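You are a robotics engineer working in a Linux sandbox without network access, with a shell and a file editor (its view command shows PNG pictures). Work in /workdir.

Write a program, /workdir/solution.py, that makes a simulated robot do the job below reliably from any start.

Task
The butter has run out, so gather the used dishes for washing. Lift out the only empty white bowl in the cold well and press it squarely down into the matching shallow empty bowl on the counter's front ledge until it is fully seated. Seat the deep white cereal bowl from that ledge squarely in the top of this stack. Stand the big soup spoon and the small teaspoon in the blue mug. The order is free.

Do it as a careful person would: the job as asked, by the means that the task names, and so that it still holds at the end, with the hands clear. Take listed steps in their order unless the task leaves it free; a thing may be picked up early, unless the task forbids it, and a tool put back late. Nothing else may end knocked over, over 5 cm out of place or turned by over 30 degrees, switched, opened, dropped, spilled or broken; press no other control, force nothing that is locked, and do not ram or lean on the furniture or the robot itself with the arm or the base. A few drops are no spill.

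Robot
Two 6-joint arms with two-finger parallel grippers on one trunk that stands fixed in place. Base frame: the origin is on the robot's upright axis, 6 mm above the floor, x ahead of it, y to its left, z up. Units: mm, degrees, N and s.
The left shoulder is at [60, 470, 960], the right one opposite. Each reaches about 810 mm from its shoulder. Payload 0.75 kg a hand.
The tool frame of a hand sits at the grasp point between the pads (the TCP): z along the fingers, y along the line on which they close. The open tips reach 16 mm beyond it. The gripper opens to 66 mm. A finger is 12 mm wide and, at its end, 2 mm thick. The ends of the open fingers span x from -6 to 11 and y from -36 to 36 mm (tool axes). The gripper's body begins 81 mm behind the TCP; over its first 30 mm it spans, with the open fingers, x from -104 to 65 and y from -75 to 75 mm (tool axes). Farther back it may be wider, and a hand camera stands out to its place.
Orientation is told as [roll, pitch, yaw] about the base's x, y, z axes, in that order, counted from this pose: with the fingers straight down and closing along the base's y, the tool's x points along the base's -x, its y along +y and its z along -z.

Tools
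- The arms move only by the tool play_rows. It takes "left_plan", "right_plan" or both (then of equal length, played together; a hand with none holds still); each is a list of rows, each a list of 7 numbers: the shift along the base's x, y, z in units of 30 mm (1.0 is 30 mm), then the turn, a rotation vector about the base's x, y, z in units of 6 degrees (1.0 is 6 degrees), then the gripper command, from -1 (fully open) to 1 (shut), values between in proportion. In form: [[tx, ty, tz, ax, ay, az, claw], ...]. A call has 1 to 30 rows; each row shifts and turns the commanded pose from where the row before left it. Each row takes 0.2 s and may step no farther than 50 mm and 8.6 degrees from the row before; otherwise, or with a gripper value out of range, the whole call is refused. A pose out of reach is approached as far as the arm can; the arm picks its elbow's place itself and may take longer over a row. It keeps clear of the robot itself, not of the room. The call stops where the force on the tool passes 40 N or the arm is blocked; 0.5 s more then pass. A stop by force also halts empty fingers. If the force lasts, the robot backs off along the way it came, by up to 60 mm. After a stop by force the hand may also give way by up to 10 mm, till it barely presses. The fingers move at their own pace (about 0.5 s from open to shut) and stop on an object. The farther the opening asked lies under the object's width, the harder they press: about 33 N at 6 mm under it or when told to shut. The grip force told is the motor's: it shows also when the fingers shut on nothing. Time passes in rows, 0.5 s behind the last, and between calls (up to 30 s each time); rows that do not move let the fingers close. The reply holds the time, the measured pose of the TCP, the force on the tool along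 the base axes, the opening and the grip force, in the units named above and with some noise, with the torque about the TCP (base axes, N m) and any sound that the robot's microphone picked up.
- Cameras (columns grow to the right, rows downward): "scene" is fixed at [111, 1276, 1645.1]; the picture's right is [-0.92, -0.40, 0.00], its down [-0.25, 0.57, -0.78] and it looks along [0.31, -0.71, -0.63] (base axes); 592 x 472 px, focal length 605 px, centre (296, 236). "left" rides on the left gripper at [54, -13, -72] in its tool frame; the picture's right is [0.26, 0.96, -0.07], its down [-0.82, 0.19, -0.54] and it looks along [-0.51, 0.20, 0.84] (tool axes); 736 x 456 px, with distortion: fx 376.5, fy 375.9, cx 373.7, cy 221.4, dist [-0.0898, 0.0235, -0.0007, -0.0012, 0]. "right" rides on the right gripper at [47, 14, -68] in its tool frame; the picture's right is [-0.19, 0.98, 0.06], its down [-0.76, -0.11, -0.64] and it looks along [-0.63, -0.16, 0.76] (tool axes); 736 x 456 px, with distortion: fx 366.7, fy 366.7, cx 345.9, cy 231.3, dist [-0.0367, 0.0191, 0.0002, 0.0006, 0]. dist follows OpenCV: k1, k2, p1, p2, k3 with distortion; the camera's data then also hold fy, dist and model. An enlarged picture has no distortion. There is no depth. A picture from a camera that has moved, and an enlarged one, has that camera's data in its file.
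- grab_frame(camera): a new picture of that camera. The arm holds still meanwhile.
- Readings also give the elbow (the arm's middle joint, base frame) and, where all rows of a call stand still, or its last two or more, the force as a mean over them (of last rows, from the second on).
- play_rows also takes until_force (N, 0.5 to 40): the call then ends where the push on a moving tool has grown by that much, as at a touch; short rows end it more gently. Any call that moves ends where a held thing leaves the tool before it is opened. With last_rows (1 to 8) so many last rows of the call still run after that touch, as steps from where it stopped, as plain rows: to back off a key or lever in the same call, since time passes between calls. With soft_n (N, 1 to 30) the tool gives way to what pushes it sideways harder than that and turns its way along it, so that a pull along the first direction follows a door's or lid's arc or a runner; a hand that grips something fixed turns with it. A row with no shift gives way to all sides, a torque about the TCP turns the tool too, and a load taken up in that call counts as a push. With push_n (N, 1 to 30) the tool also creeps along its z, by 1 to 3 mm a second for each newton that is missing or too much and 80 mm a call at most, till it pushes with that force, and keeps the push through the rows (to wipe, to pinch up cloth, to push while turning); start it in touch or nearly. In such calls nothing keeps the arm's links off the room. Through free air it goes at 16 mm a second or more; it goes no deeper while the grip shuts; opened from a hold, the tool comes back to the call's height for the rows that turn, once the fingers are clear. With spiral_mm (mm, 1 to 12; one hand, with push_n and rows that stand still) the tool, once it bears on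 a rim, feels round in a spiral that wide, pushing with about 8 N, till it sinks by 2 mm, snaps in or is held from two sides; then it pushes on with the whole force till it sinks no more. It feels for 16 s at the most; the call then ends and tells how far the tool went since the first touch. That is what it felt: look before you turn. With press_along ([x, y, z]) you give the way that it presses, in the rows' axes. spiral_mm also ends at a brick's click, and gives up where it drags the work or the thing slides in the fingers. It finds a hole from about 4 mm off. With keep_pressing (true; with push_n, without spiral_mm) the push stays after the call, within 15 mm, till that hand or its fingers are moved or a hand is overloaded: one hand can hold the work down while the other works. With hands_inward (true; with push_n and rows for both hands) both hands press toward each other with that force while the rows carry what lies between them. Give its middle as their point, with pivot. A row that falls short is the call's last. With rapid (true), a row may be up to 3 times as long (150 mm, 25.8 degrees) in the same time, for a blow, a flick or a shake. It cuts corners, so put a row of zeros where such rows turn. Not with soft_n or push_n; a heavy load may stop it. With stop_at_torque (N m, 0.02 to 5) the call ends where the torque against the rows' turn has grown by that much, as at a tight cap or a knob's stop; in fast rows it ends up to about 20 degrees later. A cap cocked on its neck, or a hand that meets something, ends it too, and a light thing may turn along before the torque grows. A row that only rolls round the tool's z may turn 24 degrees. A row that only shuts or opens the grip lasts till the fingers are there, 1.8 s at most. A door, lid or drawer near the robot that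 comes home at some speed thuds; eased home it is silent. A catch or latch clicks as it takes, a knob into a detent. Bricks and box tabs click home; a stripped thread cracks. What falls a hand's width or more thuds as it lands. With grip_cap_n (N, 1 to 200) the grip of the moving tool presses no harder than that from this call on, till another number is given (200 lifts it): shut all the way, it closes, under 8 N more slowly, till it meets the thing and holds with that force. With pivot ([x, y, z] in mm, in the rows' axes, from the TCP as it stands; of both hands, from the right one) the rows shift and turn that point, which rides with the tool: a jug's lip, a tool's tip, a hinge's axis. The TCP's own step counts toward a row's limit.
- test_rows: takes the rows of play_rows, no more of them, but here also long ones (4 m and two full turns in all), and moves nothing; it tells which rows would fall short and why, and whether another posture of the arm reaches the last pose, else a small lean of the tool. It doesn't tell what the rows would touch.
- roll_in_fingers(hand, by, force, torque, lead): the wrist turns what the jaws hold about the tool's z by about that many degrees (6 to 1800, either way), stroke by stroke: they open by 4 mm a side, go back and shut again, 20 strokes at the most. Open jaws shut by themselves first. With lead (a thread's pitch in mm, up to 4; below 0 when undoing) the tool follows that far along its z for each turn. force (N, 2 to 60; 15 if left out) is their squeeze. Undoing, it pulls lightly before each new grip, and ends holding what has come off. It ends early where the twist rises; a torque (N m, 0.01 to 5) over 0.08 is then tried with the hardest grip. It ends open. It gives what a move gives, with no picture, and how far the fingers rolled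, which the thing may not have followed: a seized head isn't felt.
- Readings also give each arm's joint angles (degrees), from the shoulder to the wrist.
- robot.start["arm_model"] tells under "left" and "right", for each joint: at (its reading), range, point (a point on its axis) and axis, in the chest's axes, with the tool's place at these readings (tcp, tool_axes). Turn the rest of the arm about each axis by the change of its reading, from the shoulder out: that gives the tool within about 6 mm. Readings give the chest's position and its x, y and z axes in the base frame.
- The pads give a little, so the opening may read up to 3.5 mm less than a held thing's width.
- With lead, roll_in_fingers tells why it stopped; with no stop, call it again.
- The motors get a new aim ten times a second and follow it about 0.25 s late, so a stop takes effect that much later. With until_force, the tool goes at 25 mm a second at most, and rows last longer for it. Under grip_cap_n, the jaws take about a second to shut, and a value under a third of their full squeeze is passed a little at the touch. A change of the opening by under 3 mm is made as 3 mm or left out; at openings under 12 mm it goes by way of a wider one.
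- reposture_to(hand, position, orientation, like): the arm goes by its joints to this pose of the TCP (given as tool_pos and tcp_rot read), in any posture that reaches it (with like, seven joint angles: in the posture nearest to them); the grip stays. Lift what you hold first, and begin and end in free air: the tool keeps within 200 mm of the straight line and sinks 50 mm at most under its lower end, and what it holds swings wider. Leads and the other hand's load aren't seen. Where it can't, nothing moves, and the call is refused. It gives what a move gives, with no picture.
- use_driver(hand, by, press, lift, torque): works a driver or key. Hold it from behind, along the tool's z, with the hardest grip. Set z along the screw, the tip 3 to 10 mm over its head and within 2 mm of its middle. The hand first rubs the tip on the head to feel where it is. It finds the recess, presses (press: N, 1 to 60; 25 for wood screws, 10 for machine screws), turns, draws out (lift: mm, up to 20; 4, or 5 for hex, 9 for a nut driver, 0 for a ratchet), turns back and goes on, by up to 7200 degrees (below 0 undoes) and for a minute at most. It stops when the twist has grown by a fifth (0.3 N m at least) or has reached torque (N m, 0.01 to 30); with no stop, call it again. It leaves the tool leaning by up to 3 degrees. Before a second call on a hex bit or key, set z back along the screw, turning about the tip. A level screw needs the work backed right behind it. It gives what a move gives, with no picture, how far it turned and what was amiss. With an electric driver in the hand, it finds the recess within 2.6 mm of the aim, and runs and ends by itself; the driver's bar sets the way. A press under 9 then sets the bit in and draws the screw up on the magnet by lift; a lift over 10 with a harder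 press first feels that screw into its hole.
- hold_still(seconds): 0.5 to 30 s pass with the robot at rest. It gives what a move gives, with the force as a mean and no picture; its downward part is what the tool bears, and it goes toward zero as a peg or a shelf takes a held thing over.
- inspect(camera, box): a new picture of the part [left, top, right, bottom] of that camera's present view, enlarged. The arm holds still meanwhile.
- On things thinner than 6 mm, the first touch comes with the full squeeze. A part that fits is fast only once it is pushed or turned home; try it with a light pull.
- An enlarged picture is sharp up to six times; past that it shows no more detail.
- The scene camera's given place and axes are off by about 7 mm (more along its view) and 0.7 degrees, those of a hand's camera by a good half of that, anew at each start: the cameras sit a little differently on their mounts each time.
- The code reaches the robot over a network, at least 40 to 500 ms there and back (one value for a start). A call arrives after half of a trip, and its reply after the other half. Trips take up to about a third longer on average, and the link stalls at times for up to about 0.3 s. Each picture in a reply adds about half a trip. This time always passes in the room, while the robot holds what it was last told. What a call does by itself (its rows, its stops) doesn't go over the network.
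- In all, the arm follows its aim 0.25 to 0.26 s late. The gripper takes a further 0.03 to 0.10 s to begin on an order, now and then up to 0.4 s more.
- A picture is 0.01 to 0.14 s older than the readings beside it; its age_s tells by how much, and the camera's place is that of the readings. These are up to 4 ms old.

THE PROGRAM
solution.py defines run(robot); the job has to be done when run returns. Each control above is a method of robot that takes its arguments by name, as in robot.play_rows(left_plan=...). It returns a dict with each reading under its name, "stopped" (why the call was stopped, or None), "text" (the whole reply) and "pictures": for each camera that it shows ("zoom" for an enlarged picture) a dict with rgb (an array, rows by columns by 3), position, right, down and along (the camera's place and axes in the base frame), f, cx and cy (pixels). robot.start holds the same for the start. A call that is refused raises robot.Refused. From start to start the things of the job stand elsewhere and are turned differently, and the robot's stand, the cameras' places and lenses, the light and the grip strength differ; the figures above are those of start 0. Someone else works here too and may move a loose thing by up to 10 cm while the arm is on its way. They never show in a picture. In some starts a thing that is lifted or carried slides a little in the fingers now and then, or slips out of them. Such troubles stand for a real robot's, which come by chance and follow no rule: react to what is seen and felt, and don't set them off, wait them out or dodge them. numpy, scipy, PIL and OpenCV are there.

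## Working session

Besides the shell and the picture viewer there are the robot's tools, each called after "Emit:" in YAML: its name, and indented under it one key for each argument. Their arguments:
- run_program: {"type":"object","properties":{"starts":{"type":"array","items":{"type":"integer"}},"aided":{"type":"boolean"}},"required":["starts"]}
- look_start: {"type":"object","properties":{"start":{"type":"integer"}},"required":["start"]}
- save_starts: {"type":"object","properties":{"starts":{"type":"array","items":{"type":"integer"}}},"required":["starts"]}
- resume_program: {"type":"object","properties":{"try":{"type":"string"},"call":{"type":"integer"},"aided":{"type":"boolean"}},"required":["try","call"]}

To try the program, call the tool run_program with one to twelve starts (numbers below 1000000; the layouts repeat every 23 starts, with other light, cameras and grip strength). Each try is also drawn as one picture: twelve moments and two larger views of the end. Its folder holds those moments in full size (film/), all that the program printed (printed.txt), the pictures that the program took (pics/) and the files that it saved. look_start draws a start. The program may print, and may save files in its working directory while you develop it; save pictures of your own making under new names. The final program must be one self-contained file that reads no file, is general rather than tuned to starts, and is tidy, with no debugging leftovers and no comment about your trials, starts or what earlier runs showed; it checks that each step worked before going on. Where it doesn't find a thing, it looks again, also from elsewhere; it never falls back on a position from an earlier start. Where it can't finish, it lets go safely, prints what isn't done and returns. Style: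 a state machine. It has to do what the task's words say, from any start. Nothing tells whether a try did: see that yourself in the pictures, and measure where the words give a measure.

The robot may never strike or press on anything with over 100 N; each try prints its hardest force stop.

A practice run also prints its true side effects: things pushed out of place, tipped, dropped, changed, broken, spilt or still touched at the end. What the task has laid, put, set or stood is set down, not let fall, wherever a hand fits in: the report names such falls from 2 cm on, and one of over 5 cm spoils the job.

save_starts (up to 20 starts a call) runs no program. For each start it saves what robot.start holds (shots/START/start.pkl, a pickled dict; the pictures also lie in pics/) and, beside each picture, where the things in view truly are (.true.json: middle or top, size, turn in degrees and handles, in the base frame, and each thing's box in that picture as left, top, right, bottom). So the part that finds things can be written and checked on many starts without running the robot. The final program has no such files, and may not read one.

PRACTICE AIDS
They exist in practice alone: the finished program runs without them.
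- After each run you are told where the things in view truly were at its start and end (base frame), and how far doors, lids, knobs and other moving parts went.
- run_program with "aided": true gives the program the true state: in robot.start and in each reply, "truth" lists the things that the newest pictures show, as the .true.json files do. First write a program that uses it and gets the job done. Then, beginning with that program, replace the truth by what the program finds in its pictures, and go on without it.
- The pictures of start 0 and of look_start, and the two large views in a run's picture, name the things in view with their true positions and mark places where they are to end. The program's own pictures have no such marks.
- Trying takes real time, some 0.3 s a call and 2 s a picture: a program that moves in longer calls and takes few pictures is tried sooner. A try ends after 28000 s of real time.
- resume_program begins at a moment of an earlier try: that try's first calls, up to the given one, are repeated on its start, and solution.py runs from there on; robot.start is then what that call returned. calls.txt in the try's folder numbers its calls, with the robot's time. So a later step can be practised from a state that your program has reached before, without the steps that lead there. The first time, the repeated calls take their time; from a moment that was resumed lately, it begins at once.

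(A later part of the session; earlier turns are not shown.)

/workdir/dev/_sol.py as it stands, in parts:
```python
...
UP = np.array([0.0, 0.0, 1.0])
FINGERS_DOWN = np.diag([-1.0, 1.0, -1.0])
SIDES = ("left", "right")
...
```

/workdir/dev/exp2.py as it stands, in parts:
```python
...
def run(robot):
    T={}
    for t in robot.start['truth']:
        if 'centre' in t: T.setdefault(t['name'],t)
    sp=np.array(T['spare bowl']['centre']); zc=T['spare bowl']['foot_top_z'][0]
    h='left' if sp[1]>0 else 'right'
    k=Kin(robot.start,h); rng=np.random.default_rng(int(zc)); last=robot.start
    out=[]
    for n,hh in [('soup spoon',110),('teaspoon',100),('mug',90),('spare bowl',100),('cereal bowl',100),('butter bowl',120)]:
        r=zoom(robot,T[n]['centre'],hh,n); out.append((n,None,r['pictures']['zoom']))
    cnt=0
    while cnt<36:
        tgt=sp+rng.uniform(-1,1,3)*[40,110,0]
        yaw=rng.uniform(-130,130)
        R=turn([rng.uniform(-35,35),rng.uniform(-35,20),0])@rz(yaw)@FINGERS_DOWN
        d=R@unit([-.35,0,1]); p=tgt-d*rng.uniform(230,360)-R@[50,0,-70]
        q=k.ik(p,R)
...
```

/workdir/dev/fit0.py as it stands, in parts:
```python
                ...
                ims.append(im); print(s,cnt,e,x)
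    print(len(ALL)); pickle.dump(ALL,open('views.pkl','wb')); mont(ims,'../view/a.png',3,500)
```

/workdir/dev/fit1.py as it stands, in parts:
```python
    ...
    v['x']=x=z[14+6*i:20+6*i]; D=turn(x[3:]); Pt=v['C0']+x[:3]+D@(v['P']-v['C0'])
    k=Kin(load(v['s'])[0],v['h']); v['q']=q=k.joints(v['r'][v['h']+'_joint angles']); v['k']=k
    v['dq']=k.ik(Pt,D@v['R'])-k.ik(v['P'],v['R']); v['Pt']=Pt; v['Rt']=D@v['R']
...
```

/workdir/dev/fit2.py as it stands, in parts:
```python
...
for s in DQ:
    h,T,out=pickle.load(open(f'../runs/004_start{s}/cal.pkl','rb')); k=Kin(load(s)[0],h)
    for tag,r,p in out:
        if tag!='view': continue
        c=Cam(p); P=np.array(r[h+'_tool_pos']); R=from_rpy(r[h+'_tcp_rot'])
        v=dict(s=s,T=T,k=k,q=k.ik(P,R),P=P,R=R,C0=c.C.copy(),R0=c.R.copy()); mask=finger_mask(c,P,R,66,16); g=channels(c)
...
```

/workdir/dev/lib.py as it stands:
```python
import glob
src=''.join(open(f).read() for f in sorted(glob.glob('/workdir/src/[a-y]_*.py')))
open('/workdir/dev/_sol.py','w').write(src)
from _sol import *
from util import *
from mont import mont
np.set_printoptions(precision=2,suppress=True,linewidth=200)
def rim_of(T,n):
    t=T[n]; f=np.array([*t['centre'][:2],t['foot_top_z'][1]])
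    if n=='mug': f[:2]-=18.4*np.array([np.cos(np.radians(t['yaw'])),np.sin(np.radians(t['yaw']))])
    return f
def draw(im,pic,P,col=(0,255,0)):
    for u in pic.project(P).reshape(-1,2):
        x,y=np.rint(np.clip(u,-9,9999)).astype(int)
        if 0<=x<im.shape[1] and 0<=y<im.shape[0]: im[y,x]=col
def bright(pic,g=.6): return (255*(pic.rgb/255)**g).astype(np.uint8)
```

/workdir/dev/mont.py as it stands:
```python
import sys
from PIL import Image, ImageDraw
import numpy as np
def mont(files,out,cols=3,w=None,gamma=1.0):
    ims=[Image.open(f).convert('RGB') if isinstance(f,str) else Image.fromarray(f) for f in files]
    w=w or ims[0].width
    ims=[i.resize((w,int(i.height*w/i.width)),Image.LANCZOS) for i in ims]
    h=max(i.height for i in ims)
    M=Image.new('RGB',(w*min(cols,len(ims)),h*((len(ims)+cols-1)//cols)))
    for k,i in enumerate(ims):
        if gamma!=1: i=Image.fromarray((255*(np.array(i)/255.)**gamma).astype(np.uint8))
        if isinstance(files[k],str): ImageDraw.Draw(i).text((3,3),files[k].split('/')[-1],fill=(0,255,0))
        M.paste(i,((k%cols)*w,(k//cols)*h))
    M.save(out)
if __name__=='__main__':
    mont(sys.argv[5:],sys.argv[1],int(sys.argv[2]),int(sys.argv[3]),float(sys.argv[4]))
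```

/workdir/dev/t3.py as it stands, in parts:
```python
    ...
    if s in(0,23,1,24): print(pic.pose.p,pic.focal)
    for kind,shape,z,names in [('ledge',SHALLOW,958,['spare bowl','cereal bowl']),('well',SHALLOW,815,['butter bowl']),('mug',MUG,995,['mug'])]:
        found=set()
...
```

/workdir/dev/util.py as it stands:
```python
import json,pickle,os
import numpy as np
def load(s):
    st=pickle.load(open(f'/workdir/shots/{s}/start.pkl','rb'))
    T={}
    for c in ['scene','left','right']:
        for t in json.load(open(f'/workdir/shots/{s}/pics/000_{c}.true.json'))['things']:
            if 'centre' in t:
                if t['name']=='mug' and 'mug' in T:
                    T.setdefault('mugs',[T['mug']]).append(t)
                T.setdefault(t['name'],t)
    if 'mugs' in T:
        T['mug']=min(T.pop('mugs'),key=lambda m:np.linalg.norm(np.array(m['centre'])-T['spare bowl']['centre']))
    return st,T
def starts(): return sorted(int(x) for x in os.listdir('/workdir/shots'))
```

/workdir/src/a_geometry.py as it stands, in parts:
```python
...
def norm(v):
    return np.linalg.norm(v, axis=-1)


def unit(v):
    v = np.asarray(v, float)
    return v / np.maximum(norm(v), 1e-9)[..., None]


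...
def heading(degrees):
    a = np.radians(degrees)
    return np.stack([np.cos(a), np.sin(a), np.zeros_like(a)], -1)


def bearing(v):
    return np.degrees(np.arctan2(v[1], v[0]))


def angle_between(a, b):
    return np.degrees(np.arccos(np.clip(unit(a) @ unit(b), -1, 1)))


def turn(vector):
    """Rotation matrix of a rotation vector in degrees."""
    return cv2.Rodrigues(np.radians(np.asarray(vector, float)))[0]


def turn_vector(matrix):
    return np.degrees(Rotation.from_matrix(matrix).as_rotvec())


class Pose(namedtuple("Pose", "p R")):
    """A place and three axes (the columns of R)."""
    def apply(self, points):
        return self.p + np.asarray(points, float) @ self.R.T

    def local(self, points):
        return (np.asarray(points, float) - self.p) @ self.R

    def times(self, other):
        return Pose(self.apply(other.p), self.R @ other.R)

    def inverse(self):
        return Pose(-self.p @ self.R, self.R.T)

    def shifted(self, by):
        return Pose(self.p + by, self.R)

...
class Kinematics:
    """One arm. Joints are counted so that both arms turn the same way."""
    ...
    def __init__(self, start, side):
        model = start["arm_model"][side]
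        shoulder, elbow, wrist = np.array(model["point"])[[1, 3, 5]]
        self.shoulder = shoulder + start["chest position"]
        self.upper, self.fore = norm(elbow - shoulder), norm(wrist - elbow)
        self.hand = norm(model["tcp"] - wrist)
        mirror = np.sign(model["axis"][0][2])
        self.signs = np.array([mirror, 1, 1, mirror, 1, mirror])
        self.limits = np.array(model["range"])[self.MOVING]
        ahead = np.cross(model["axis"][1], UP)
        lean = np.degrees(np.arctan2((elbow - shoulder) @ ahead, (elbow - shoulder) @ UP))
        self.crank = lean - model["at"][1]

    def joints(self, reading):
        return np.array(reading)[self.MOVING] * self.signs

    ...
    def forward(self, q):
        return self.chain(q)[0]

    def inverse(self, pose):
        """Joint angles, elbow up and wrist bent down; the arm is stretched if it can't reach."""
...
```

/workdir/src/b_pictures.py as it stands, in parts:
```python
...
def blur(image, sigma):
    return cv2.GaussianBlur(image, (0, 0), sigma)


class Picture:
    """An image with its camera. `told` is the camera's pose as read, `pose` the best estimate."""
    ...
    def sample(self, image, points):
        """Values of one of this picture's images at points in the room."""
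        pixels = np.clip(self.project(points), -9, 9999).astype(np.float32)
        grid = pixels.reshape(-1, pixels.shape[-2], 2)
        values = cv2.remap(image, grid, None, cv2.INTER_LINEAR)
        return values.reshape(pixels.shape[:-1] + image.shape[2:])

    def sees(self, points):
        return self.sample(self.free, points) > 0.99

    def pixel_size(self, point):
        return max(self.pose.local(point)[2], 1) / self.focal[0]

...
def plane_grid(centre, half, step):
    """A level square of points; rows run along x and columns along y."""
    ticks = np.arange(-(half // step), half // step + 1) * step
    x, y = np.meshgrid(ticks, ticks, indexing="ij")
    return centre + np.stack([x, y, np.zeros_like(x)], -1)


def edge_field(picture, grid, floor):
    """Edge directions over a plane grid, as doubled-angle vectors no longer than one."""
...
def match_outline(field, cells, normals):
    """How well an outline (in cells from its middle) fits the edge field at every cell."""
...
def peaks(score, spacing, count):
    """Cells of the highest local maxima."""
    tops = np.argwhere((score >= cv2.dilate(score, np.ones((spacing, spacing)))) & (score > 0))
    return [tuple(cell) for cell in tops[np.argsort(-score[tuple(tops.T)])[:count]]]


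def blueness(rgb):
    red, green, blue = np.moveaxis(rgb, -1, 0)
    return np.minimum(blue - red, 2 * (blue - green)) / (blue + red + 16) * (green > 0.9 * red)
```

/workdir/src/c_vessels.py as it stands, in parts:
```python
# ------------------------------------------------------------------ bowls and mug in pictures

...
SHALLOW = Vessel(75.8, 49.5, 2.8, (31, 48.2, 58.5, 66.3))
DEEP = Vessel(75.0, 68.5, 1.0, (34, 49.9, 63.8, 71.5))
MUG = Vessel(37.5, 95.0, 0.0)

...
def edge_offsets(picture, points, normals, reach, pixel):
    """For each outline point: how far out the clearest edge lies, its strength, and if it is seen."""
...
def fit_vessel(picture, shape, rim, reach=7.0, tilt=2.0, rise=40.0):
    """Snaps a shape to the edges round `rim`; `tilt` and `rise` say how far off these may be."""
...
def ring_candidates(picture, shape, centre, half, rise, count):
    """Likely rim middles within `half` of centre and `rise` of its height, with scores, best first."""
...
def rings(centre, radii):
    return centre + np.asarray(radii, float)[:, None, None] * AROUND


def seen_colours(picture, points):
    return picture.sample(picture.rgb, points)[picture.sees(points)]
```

View /workdir/view/a.png

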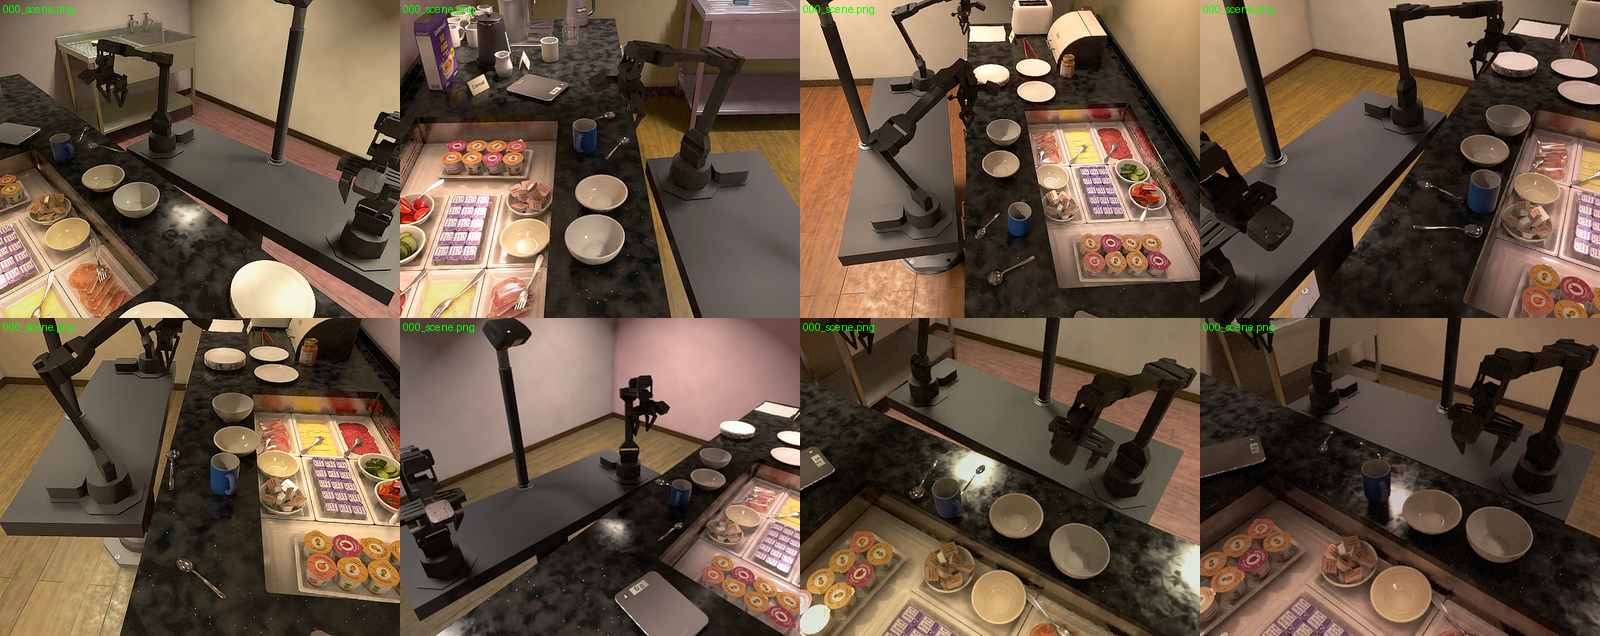

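```bash
cd /workdir/src; sed -i 's/^MUG = Vessel(37.5, 95.0, 0.0)/MUG = Vessel(39.0, 95.0, 0.5)/' c_vessels.py; cat >> c_vessels.py <<'E'
def roughness(picture, shape, rim):
    """How patchy a bowl's inside is: small for an empty one."""
    points = rings(rim, np.linspace(0.1, 0.85, 12) * shape.radius)
    shade, seen = np.log(picture.sample(picture.rgb, points) + 8), picture.sees(points)
    pairs = seen & np.roll(seen, 4, 1)
    return np.abs(shade - np.roll(shade, 4, 1))[pairs].mean() if pairs.any() else 1.0


def bowls_in(picture, shapes, centre, half):
    """Bowls with rims at about the height of centre, as (score, fit, empty), best first."""
    found = []
    for score, rim in ring_candidates(picture, shapes[0], centre, half, 30, 8):
        fits = [fit_vessel(picture, shape, rim) for shape in shapes if score > 0.25]
        fit = max(filter(None, fits), key=lambda f: f.support, default=None)
        if fit and fit.seen > 0.55 and abs(fit.pose.p[2] - centre[2]) < 60:
            empty = roughness(picture, shapes[0], fit.pose.p) < 0.11
            found.append((score / fit.seen * (1 + fit.support) / 2, fit, empty))
    return sorted(found, key=lambda entry: -entry[0])


def wall_blueness(picture, rim):
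    facing = heading(bearing(picture.pose.p - rim) + np.arange(-60, 61, 10.0)) * MUG.radius
    colours = seen_colours(picture, rim + facing - UP * np.arange(20, 85, 10)[:, None, None])
    return np.median(blueness(colours)) if len(colours) else 0.0


def mug_in(picture, centre, half):
    """The fit of the mug-sized ring with the bluest wall under it, or None."""
    grid = plane_grid(centre - UP * MUG.height / 2, half, 6.0)
    blue = blur(np.maximum(blueness(picture.sample(blur(picture.rgb, 1.5), grid)), 0), 3)
    best, best_score = None, 0.03
    for cell in peaks(blue, 21, 4):
        for score, rim in ring_candidates(picture, MUG, grid[cell] + UP * MUG.height / 2, 70, 25, 2):
            fit = fit_vessel(picture, MUG, rim, 5.0)
            if fit and fit.seen > 0.55 and fit.support > 0.55:
                score *= fit.support * (wall_blueness(picture, fit.pose.p) + 0.05)
                if score > best_score:
                    best, best_score = fit, score
    return best


E
cat > e_world.py <<'E'
# ------------------------------------------------------------------ what is known of the room

COUNTER_GUESS = 900.0
WELL_GUESS = -135.0

Sighting = namedtuple("Sighting", "camera told joints pose place size fit whiten")


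class Survey:
    """Places of the vessels and the errors of arms and cameras, fitted together to all sightings."""

    def __init__(self, kinematics):
        self.kinematics = kinematics
        self.value, self.prior, self.sightings = {}, {}, []
        self.add("counter", [COUNTER_GUESS], 25)
        self.add("scene", np.zeros(6), [7, 7, 12, 0.7, 0.7, 0.7])
        for side in SIDES:
            self.add(side, np.zeros(6), [2.5, 2.5, 3.5, 0.35, 0.35, 0.35])
            self.add((side, "joints"), np.zeros(6), 2.5)
            self.add((side, "shoulder"), np.zeros(3), 3)

    def add(self, key, guess, spread):
        self.value[key] = np.array(guess, float)
        self.prior[key] = (self.value[key].copy(), np.broadcast_to(spread, len(guess)).astype(float))

    @property
    def counter(self):
        return self.value["counter"][0]

    def correction(self, side, joints):
        """What takes a pose as read at these joint angles to where it truly is."""
        arm = self.kinematics[side]
        true = arm.forward(joints + self.value[side, "joints"]).shifted(self.value[side, "shoulder"])
        return true.times(arm.forward(joints).inverse())

    def camera_pose(self, shot):
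        error = self.value[shot.camera]
        pose = shot.told.times(Pose(error[:3], turn(error[3:])))
        return pose if shot.camera == "scene" else self.correction(shot.camera, shot.joints).times(pose)

    def note(self, picture, fit, place, size):
        wobble = fit.gain * [0.7, 0.7, 1.0, 1.0, 1.0]
        whiten = np.linalg.inv(np.linalg.cholesky(np.eye(5) + wobble @ wobble.T))
        self.sightings.append(Sighting(picture.camera, picture.told, picture.joints, picture.pose,
                                       place, size, fit, whiten))

    def misfit(self, sighting):
        camera, then, fit = self.camera_pose(sighting), sighting.pose, sighting.fit
        rim = self.value[sighting.place] + UP * self.counter
        shift = then.apply(camera.local(rim) / (1 + self.value[sighting.size] / 100)) - fit.pose.p
        lean = np.degrees(then.R @ camera.R[2] - fit.pose.R[:, 2])
        return sighting.whiten @ (fit.gain @ [*shift, -lean[1], lean[0]] - fit.rest)

    def solve(self, rounds=3):
        ends = np.cumsum([len(v) for v in self.value.values()])
        slots = {key: np.arange(end - len(v), end) for (key, v), end in zip(self.value.items(), ends)}
        guess, spread = (np.concatenate(part) for part in zip(*self.prior.values()))
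        for tolerance in np.geomspace(12, 4, rounds):
            normal = np.diag(spread ** -2)
            pull = normal @ (np.concatenate(list(self.value.values())) - guess)
            for sighting in self.sightings:
                keys = [key for key in ("counter", sighting.place, sighting.size, sighting.camera,
                                        (sighting.camera, "joints"), (sighting.camera, "shoulder"))
                        if key in self.value]
                misfit, slopes = self.misfit(sighting), []
                for key in keys:
                    for k in range(len(self.value[key])):
                        self.value[key][k] += 1e-3
                        slopes.append((self.misfit(sighting) - misfit) * 1e3)
                        self.value[key][k] -= 1e-3
                slopes, at = np.array(slopes), np.concatenate([slots[key] for key in keys])
                weight = 1 / (1 + misfit @ misfit / tolerance ** 2)
                normal[np.ix_(at, at)] += weight * slopes @ slopes.T
                pull[at] += weight * slopes @ misfit
            change = np.linalg.solve(normal, pull)
            for key, at in slots.items():
                self.value[key] -= change[at]


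class Dish:
    """A bowl or the mug. Each time it comes to stand somewhere, its place is estimated anew."""

    def __init__(self, survey, name, shape):
        self.survey, self.name, self.shape = survey, name, shape
        self.stands = itertools.count()
        self.place = None
        survey.add(name, [0], 1.0)

    def put(self, rim, height_spread):
        self.place = (self.name, next(self.stands))
        self.survey.add(self.place, rim - UP * self.survey.counter, [100, 100, height_spread])

    @property
    def rim(self):
        return self.survey.value[self.place] + UP * self.survey.counter

    def note(self, picture, fit):
        self.survey.note(picture, fit, self.place, self.name)


E
cd ../dev; cat > t4.py <<'E'
from lib import *
import time
def rp(r): return Rotation.from_euler('xyz',r,degrees=True).as_matrix()@FINGERS_DOWN
ALL={}
for s in [4,1,16]:
    st,_=load(s); h,T,out=pickle.load(open(f'../runs/004_start{s}/cal.pkl','rb'))
    K={k:Kinematics(st,k) for k in SIDES}; S=Survey(K); pic=Picture(st['pictures']['scene'],'scene')
    D={n:Dish(S,n,sh) for n,sh in [('spare bowl',SHALLOW),('cereal bowl',DEEP),('butter bowl',SHALLOW),('mug',MUG)]}
    pics=[]
    for n,d in D.items():
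        r=rim_of(T,n); r[2]+=900-T['mug']['foot_top_z'][0]; d.put(r,10 if n[0]=='b' else 1.5)
        z=Picture([p for t,_,p in out if t==n][0],'scene'); f=fit_vessel(z,d.shape,ring_candidates(z,d.shape,r,40,25,1)[0][1]); d.note(z,f); print(n,f.support,f.pose.p-rim_of(T,n),turn_vector(f.pose.R))
    S.solve(); k=0
    for tag,r,p in out:
        if 'spoon' in tag: pics.append(Picture(p,'scene'))
        if tag!='view': continue
        t0=time.time()
        pic=Picture(p,h,Pose(np.array(r[h+'_tool_pos']),rp(r[h+'_tcp_rot'])),K[h].joints(r[h+'_joint angles']),66); pic.pose=S.camera_pose(pic); msg=''; pics.append(pic)
        for n,d in D.items():
            seen=pic.sees(rings(d.rim,[d.shape.radius])).mean()
            if seen<.45: continue
            c=ring_candidates(pic,d.shape,d.rim,60 if k<2 else 25,25 if k<2 else 10,1)
            f=fit_vessel(pic,d.shape,c[0][1]) if c else None
            if f:
                ok=f.seen>.4 and f.support>.65
                msg+=f' | {n[:3]} {c[0][0]/seen:.2f} {f.support:.2f} {np.round(f.pose.p-d.rim,1)}'+('' if ok else ' X')
                if ok: d.note(pic,f)
        S.solve(); k+=1
        if k<=9 and s!=16: print(k,f'{time.time()-t0:.1f}',msg)
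        if k in(2,5,36): print('   ==',k,S.value[h,'joints'],S.value[h],S.value[h,'shoulder'],round(S.counter-T['mug']['foot_top_z'][0],1))
    print({n:(d.rim-rim_of(T,n),S.value[n]) for n,d in D.items()})
    print(np.percentile([norm(S.misfit(x)) for x in S.sightings],[50,90,100]))
    for p in pics: p.pose=S.camera_pose(p)
    ALL[s]=(S,D,T,pics)
pickle.dump(ALL,open('cal_all.pkl','wb'))
E
OMP_NUM_THREADS=1 python3 t4.py
```

```text
spare bowl 1.0 [ -1.68 -22.    10.38] [-0.84  0.48  0.  ]
cereal bowl 1.0 [ -2.88 -21.84   8.93] [-1.31  0.23  0.  ]
butter bowl 1.0 [ -2.14 -23.14   8.22] [-0.77  0.23  0.  ]
mug 0.8583333333333333 [ -9.68 -28.45   6.11] [ 0.16 -0.08  0.  ]
1 0.2  | spa 0.48 0.92 [11.7  9.1 18.4] | cer 0.34 0.53 [ 36.  123.9 -20.3] X
2 0.2  | but 0.27 0.62 [-16.1  -7.2  27.2] X | mug 0.55 0.66 [3.5 5.3 2.6]
   == 2 [-0.73  0.27 -0.02 -3.18 -0.96 -0.35] [-1.03  1.09  1.76 -0.14  0.07  0.07] [-0.08  0.14 -0.15] 5.4
3 0.1  | spa 0.71 1.00 [ 4.4  3.5 -8.8] | but 0.30 0.48 [ 19.5  -5.6 -23.3] X | mug 0.57 0.88 [ -0.3   3.7 -11.8]
4 0.1  | spa 0.65 1.00 [-0.4  1.   1.1] | but 0.19 0.65 [-1.9 -5.7 -6.1] X
5 0.1  | spa 0.61 0.94 [ 0.2 -0.7  2. ] | but 0.08 0.44 [ -6.7 -15.5   6.6] X
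   == 5 [ 0.04  0.34 -0.23 -5.19 -0.19 -0.49] [-2.82 -0.04 -1.36  0.26 -0.01  0.03] [ 0.09 -0.15  0.52] -1.1
6 0.2  | spa 0.62 0.99 [-0.6  1.   2. ] | cer 0.63 0.94 [ 3.2 -0.8  0.8] | but 0.10 0.51 [-23.6   6.7  13.8] X
7 0.2  | spa 0.66 0.99 [-0.2 -0.5 -0. ] | but 0.35 0.60 [-10.2   2.3  -0.9] X | mug 0.70 0.93 [-1.4  3.2  0.9]
8 0.2  | spa 0.69 1.00 [-0.9 -0.1  0.4] | but 0.44 0.45 [  4.7  -3.5 -11.6] X
9 0.2  | spa 0.65 1.00 [-0.2 -0.   0.3] | but 0.41 0.59 [  9.1  -3.9 -21.4] X | mug 0.62 0.75 [-0.5  1.8  0.2]
   == 36 [ 1.01  0.14  0.08 -5.18 -0.26  0.29] [-2.93  0.42 -1.66  0.39  0.05  0.09] [-0.41 -0.38  0.88] -0.6
{'spare bowl': (array([-2.1 , -8.87, -1.5 ]), array([0.27])), 'cereal bowl': (array([-0.37, -9.47,  0.02]), array([0.])), 'butter bowl': (array([ -2.26, -10.88,  -5.84]), array([0.27])), 'mug': (array([ -4.05, -10.16,  -0.07]), array([-0.13]))}
[0.62 1.19 5.22]
spare bowl 1.0 [-7.77  9.46  2.42] [0.24 0.31 0.  ]
cereal bowl 0.9833333333333333 [-8.67  9.05  3.92] [-0.23  0.14  0.  ]
butter bowl 0.7916666666666666 [-7.01 13.91 -2.08] [0.17 0.26 0.  ]
mug 0.8166666666666667 [-4.78 16.17 -4.28] [-1.89  1.13  0.  ]
1 0.2  | spa 0.61 0.96 [ 3.2  0.2 -2.1] | cer 0.46 0.89 [-5.  -4.2 13.6] | but 0.53 0.59 [ 7.7 20.8 -4. ] X
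2 0.1  | spa 0.67 1.00 [-2.2 -2.2 -4.7] | but 0.27 0.39 [-29.   -3.9  17.8] X
   == 2 [ 1.14  0.35 -1.07 -3.26  1.39  2.75] [ 0.15 -0.44 -0.26  0.12  0.01  0.07] [-0.09  0.66  0.43] -1.9
3 0.2  | spa 0.70 0.93 [ 0.2 -0.8 -0.1] | cer 0.70 0.88 [ 0.2 -1.5  0.7] | but 0.58 0.76 [  3.5   4.8 -14.9]
4 0.2  | spa 0.64 0.94 [-2.5 -1.9 -0.7] | cer 0.69 0.95 [-3.2 -1.1 -0.5] | but 0.59 0.90 [-2.4 -4.4  3.2]
5 0.2  | spa 0.72 1.00 [-0.1  0.3  0.7] | cer 0.69 0.88 [-0.5  0.8  0.6] | but 0.33 0.62 [ 4.6  6.9 -7.6] X
   == 5 [ 1.47 -0.06 -0.63 -3.5   1.08  2.82] [ 1.64 -0.22 -2.83  0.14 -0.05  0.01] [-0.    0.56  0.21] -0.6
6 0.2  | spa 0.68 1.00 [ 1.4 -1.   0.2] | cer 0.62 1.00 [ 1.5  0.2 -1.9] | but 0.26 0.59 [ 19.7   1.9 -16.6] X
7 0.2  | spa 0.68 1.00 [ 0.4 -1.2  0.5] | cer 0.68 0.97 [-0.2 -1.4  0.9]
8 0.2  | spa 0.66 0.85 [ 0.3 -0.5 -0.7] | mug 0.71 1.00 [-0. -2. -0.]
9 0.2  | spa 0.69 1.00 [ 0.2 -0.   0.3] | but 0.25 0.56 [ 11.7   1.8 -11.2] X
   == 36 [ 1.24  0.04 -0.83 -3.12  1.23  2.88] [ 1.54  1.53 -5.79  0.27 -0.01  0.05] [-0.16  1.    0.33] 3.8
{'spare bowl': (array([-1.12,  0.24,  3.3 ]), array([0.14])), 'cereal bowl': (array([-2.21,  0.36,  4.65]), array([0.19])), 'butter bowl': (array([ 1.49,  1.23, -1.08]), array([-1.87])), 'mug': (array([-0.27,  0.68,  3.56]), array([-0.16]))}
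[0.72 2.48 7.33]
spare bowl 1.0 [ 1.47  4.52 -3.45] [0.04 0.09 0.  ]
cereal bowl 0.9666666666666667 [ 2.06  3.82 -1.84] [-0.37  0.32  0.  ]
butter bowl 0.8166666666666667 [ 0.38  7.3  -7.47] [0.21 0.01 0.  ]
mug 0.7833333333333333 [ -7.66  14.14 -16.58] [-2.07 -0.84  0.  ]
   == 2 [ 0.77 -0.63  0.98  0.2   0.82  0.78] [-1.04 -0.21  0.69 -0.01 -0.08 -0.01] [0.18 0.18 0.01] -3.3
   == 5 [ 0.35 -0.23  0.21  0.25  1.35  0.28] [-1.6  -0.68  0.03 -0.24 -0.23 -0.11] [-0.1   0.33 -0.02] -0.0
   == 36 [0.04 0.12 0.01 0.16 1.4  0.47] [-3.06 -2.04  1.64 -0.35  0.01  0.07] [-0.19  0.16  0.17] -1.0
{'spare bowl': (array([-5.44,  0.8 , -2.01]), array([0.05])), 'cereal bowl': (array([-5.07,  0.41, -0.92]), array([0.19])), 'butter bowl': (array([-5.4 , -0.56, -6.6 ]), array([-0.44])), 'mug': (array([-4.68,  1.39,  0.13]), array([-0.82]))}
[0.56 2.3  4.76]/workdir/dev/t4.py:35: DeprecationWarning: Pickle, copy, and deepcopy support will be removed from itertools in Python 3.14.
  pickle.dump(ALL,open('cal_all.pkl','wb'))
```

```bash
cd /workdir/dev; cat > t5.py <<'E'
from lib import *
ALL=pickle.load(open('cal_all.pkl','rb')); ims=[]
for n in ['soup spoon','teaspoon']:
  for s,(S,D,T,pics) in ALL.items():
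    off=D['mug'].rim-rim_of(T,'mug'); c=np.array(T[n]['centre'])+off; c[2]=S.counter+10; a=heading(T[n]['yaw']); b=np.cross(UP,a)
    Y,X=np.meshgrid(np.arange(-35,35,.25),np.arange(-100,100,.25),indexing='ij'); G=c+X[...,None]*a+Y[...,None]*b
    ok=[p for p in pics if p.sees(G[80:200:10,40:760:10]).all()]
    ok.sort(key=lambda p:-unit(p.pose.p-c)[2]); print(n,s,len(ok))
    for p in [ok[0]]:
        im=(255*(p.sample(p.rgb,G)/255)**.55).astype(np.uint8); v=unit(p.pose.p-c)
        for x in range(-100,100,10):
            for y in range(-30,35,10): cv2.circle(im,((x+100)*4,(y+35)*4),1,(0,255,0) if x%50 else (255,0,0))
        cv2.putText(im,f'{p.camera} {v@a/v[2]:.2f} {v@b/v[2]:.2f}',(5,12),0,.45,(0,255,255)); ims.append(im)
mont([ims[i] for i in (0,3,1,4,2,5)],'../view/a.png',2)
E
python3 t5.py 2>/dev/null
```

```text
soup spoon 4 3
soup spoon 1 7
soup spoon 16 4
teaspoon 4 9
teaspoon 1 10
teaspoon 16 6
```

View /workdir/view/a.png

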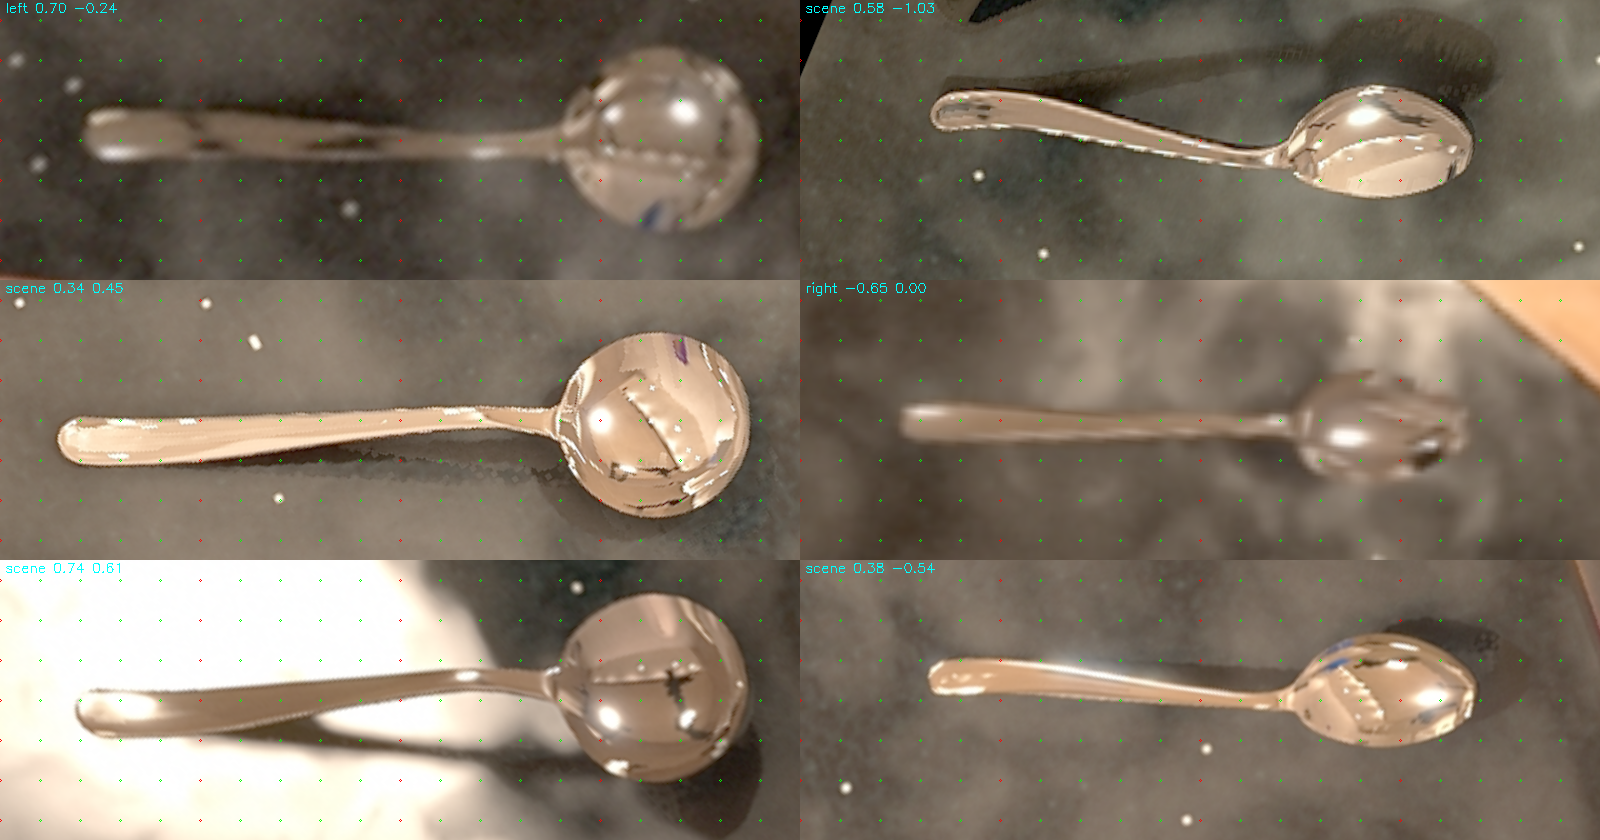

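```bash
cd /workdir/src; cat > d_spoons.py <<'E'
# ------------------------------------------------------------------ spoons in pictures

class SpoonShape:
    """A spoon lying on the counter: x runs from its handle's end to its tip, z up from the counter."""

    def __init__(self, length, head, widths, heights, head_heights):
        self.length, self.head = length, head
        end, neck = -length / 2, length / 2 - 2 * head[0]
        shares = np.array([0, 0.15, 0.35, 0.6, 0.85, 1])
        self.width = PchipInterpolator(end + shares * (neck - end), widths)
        self.height = PchipInterpolator(end + shares * (neck - end), heights)
        x = np.linspace(end + widths[0] / 2, neck - 4, 36)
        edge = np.column_stack([x, self.width(x) / 2, self.height(x)])
        oval = heading(np.linspace(155, -155, 48)) * [*head, 0]
        oval[:, 2] = np.interp(oval[:, 0], [-head[0], head[0]], head_heights)
        butt = heading(np.linspace(-110, -250, 8)) * widths[0] / 2 + edge[0] * [1, 0, 1]
        self.outline = np.vstack([edge, oval + [neck + head[0], 0, 0], edge[::-1] * [1, -1, 1], butt])
        self.normals = unit(np.cross(UP, np.roll(self.outline, -1, 0) - np.roll(self.outline, 1, 0)))
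        self.parts = np.split(np.arange(120), [36, 84])
        self.tip = np.array([length / 2, 0, head_heights[1]])

    def handle_point(self, from_end):
        x = from_end - self.length / 2
        return np.array([x, 0, self.height(x)])


SOUP_SPOON = SpoonShape(176, (24, 23), (11.5, 11.5, 10, 7, 5, 6), (1.5, 2, 6, 11.5, 16.5, 13), (12, 13))
TEASPOON = SpoonShape(140, (23, 14), (9, 9, 8, 5.5, 4, 4.5), (1.2, 1.6, 4.8, 9, 13, 10), (9, 10))

SpoonFit = namedtuple("SpoonFit", "pose quality seen")


def spoon_candidates(picture, shape, centre, half, allowed, count):
    """Likely poses of a spoon lying at the height of centre, where `allowed` says it can be."""
    step, lift = 1.5, UP * 8
    grid = plane_grid(centre + lift, half + shape.length / 2, step)
    usable = allowed(grid) & picture.sees(grid) & (np.abs(grid - centre).max(2) <= half)
    if not usable.any():
        return []
    margin = int(shape.length / 2 / step)
    window = tuple(slice(max(k.min() - margin, 0), k.max() + margin) for k in np.nonzero(usable))
    grid, usable = grid[window], usable[window]
    field = blur(edge_field(picture, grid, 0.08), 0.8)
    sight = picture.pose.p - grid[usable].mean(0)
    best, best_yaw = np.zeros(usable.shape, np.float32), np.zeros(usable.shape)
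    for yaw in np.arange(0, 360, 3.0):
        R = turn([0, 0, yaw])
        points = shape.outline @ R.T - lift
        cells = (points - sight * points[:, 2:] / sight[2]) / step
        scores = [match_outline(field, cells[part], shape.normals[part] @ R.T) for part in shape.parts]
        score = (np.mean(scores, 0) + np.min(scores, 0)) / 2 * usable
        best_yaw[score > best] = yaw
        best = np.maximum(best, score)
    return [Pose(grid[cell] - lift, turn([0, 0, best_yaw[cell]])) for cell in peaks(best, 15, count)]


def fit_spoon(picture, shape, pose):
    """Slides and turns a spoon in its own plane onto the edges, and rates how well it fits."""
    pixel = picture.pixel_size(pose.p)
    for reach in (4, 3, 2, 1.5, 1.5):
        reach = max(reach, 1.5 * pixel)
        offsets, strength, seen = edge_offsets(picture, pose.apply(shape.outline),
                                               shape.normals @ pose.R.T, reach, pixel)
        slopes = np.column_stack([shape.normals[:, :2],
                                  np.radians(np.cross(shape.outline, shape.normals)[:, 2])])
        change = np.zeros(3)
        for scale in np.geomspace(reach, reach / 3, 4):
            weight = (seen & (strength > 0.05)) / (1 + ((offsets - slopes @ change) / scale) ** 2) ** 2
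            change = np.linalg.solve(slopes.T * weight @ slopes + np.eye(3), slopes.T * weight @ offsets)
        pose = pose.times(Pose(np.array([*change[:2], 0]), turn([0, 0, change[2]])))
    points, normals = pose.apply(shape.outline), shape.normals @ pose.R.T
    along, tone, span = np.cross(normals, pose.R[:, 2]), blur(picture.tone, 0.7), max(pixel, 0.8)

    def energy(direction, at=0):
        middle = points + at * normals
        return ((picture.sample(tone, middle + direction * span)
                 - picture.sample(tone, middle - direction * span)) ** 2).mean(1)

    across, lengthwise = energy(normals), energy(along)
    edge = (across - lengthwise) / (across + lengthwise + energy(normals, 3 * span + 1.5) + 0.03)
    parts = [edge[part][seen[part]].sum() / max(seen[part].sum(), 0.6 * len(part)) for part in shape.parts]
    return SpoonFit(pose, (np.mean(parts) + min(parts)) / 2, seen.mean())


def spoons_in(picture, shape, centre, half, allowed):
    fits = [fit_spoon(picture, shape, pose)
            for pose in spoon_candidates(picture, shape, centre, half, allowed, 5)]
    return sorted(fits, key=lambda fit: -fit.quality)


E
cd ../dev; cat > t6.py <<'E'
from lib import *
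import time
ALL=pickle.load(open('cal_all.pkl','rb'))
PAR={'soup spoon':[176,24,23,11.5,11.5,10,7,5,6,1.5,2,6,11.5,16.5,13,12,13],'teaspoon':[140,23,14,9,9,8,5.5,4,4.5,1.2,1.6,4.8,9,13,10,9,10]}
mk=lambda z:SpoonShape(z[0],z[1:3],z[3:9],z[9:15],z[15:17])
for n,shape in [('soup spoon',SOUP_SPOON),('teaspoon',TEASPOON)]:
  tq=[];fq=[];oq=[];good=[]
  for s,(S,D,T,pics) in ALL.items():
    off=D['mug'].rim-rim_of(T,'mug'); c=np.array(T[n]['centre'])+off; c[2]=S.counter; P=Pose(c,turn([0,0,T[n]['yaw']]))
    oc=np.array(T['teaspoon' if n[0]=='s' else 'soup spoon']['centre'])+off
    for p in pics:
        if p.sees(P.apply(shape.outline)).mean()<.85: continue
        t0=time.time(); F=spoons_in(p,shape,c,200,lambda g:np.ones(g.shape[:2],bool)); q=0
        for f in F:
            if norm(f.pose.p-c)<10 and angle_between(f.pose.R[:,0],P.R[:,0])<10:
                if q==0: q=f.quality; good.append([p,f.pose,q])
            elif norm(f.pose.p-oc)<45: oq.append(f.quality)
            elif norm(f.pose.p-c)>45: fq.append(f.quality)
        tq.append((round(float(q),2),round(float(p.pixel_size(c)),1),round(float(unit(p.pose.p-c)[2]),1),p.camera[0]))
  print(n,time.time()-t0,sorted(tq),'\nfalse',np.sort(fq)[-6:],'other',np.sort(oq)[-6:])
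  z=np.array(PAR[n],float); z0=z.copy(); good=[g for g in good if g[2]>.5 and g[0].pixel_size(g[1].p)<1]
  for it in range(6):
    sh=mk(z); Ds=[(mk(z+.01*e).outline-sh.outline)*100 for e in np.eye(17)]; N=17+4*len(good); H=np.eye(N)*.1; b=np.zeros(N); H[9,9]+=100; b[:17]=(z0-z)*np.diag(H)[:17]
    for i,(p,P,q) in enumerate(good):
        px=p.pixel_size(P.p); o,st,seen=edge_offsets(p,P.apply(sh.outline),sh.normals@P.R.T,2,px); v=P.local(p.pose.p)-sh.outline
        n3=sh.normals.copy(); n3[:,2]=-(sh.normals*v).sum(1)/v[:,2]
        J=np.zeros((len(o),N)); J[:,:17]=np.array([(d*n3).sum(1) for d in Ds]).T; J[:,17+4*i:21+4*i]=np.column_stack([n3[:,:2],np.radians(np.cross(sh.outline,sh.normals)[:,2]),0*o])
        w=seen*(st>.05)/(1+(o/.6)**2)**2/px**2; H+=J.T*w@J; b+=J.T*w@o
    d=np.linalg.solve(H,b); z+=d[:17]
    for i,g in enumerate(good): e=d[17+4*i:]; g[1]=g[1].times(Pose(np.array([e[0],e[1],0]),turn([0,0,e[2]])))
  print(np.round(z,1).tolist())
E
OMP_NUM_THREADS=1 python3 t6.py 2>&1 | grep -v -i deprec
```

```text
soup spoon 3.775482177734375 [(0.0, 1.1, 0.5, 'l'), (0.0, 1.1, 0.5, 'l'), (0.0, 1.7, 0.4, 'r'), (0.0, 1.8, 0.4, 'r'), (0.0, 1.8, 0.5, 'r'), (0.0, 1.9, 0.5, 'r'), (0.0, 2.0, 0.3, 'r'), (0.38, 0.5, 0.7, 's'), (0.49, 2.0, 0.5, 'r'), (0.54, 0.8, 0.8, 'l'), (0.56, 0.9, 0.7, 'l'), (0.6, 1.4, 0.6, 'r'), (0.68, 1.1, 0.8, 'l'), (0.69, 1.1, 0.8, 'l'), (0.72, 1.5, 0.5, 'l'), (0.73, 1.1, 0.6, 'l'), (0.74, 1.2, 0.7, 'l'), (0.81, 0.5, 0.7, 's'), (0.84, 1.2, 0.8, 'l'), (0.92, 0.5, 0.9, 's')] 
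false [0.42 0.42 0.43 0.45 0.46 0.47] other []
[177.4, 23.8, 23.2, 10.8, 11.8, 10.2, 7.1, 5.4, 7.5, 1.5, 0.9, 4.5, 10.9, 15.8, 13.4, 12.9, 13.7]
teaspoon 3.6143643856048584 [(0.0, 1.3, 0.5, 'r'), (0.0, 1.4, 0.4, 'l'), (0.0, 1.4, 0.4, 'l'), (0.0, 1.6, 0.4, 'l'), (0.0, 1.7, 0.4, 'l'), (0.0, 1.8, 0.3, 'l'), (0.0, 1.8, 0.3, 'l'), (0.0, 1.8, 0.4, 'l'), (0.0, 2.1, 0.3, 'l'), (0.0, 2.2, 0.3, 'l'), (0.0, 2.4, 0.3, 'l'), (0.43, 1.2, 0.5, 'l'), (0.56, 1.2, 0.7, 'r'), (0.59, 1.4, 0.5, 'l'), (0.6, 0.4, 0.7, 's'), (0.62, 1.3, 0.8, 'r'), (0.65, 1.1, 0.5, 'r'), (0.68, 1.5, 0.4, 'r'), (0.68, 1.7, 0.2, 'l'), (0.71, 1.4, 0.4, 'l'), (0.8, 1.4, 0.6, 'r'), (0.81, 1.2, 0.7, 'r'), (0.81, 1.3, 0.5, 'r'), (0.82, 0.4, 0.8, 's'), (0.82, 1.5, 0.7, 'r'), (0.82, 1.6, 0.6, 'r'), (0.83, 1.6, 0.6, 'r'), (0.85, 1.5, 0.7, 'r'), (0.85, 1.6, 0.5, 'l'), (0.86, 0.4, 0.8, 's')] 
false [0.55 0.55 0.55 0.57 0.57 0.58] other [0.39 0.42 0.51 0.55]
[140.8, 23.7, 13.9, 9.2, 8.9, 8.2, 6.1, 4.1, 3.7, 1.2, -0.3, 2.2, 7.3, 11.8, 13.5, 8.5, 10.0]
```

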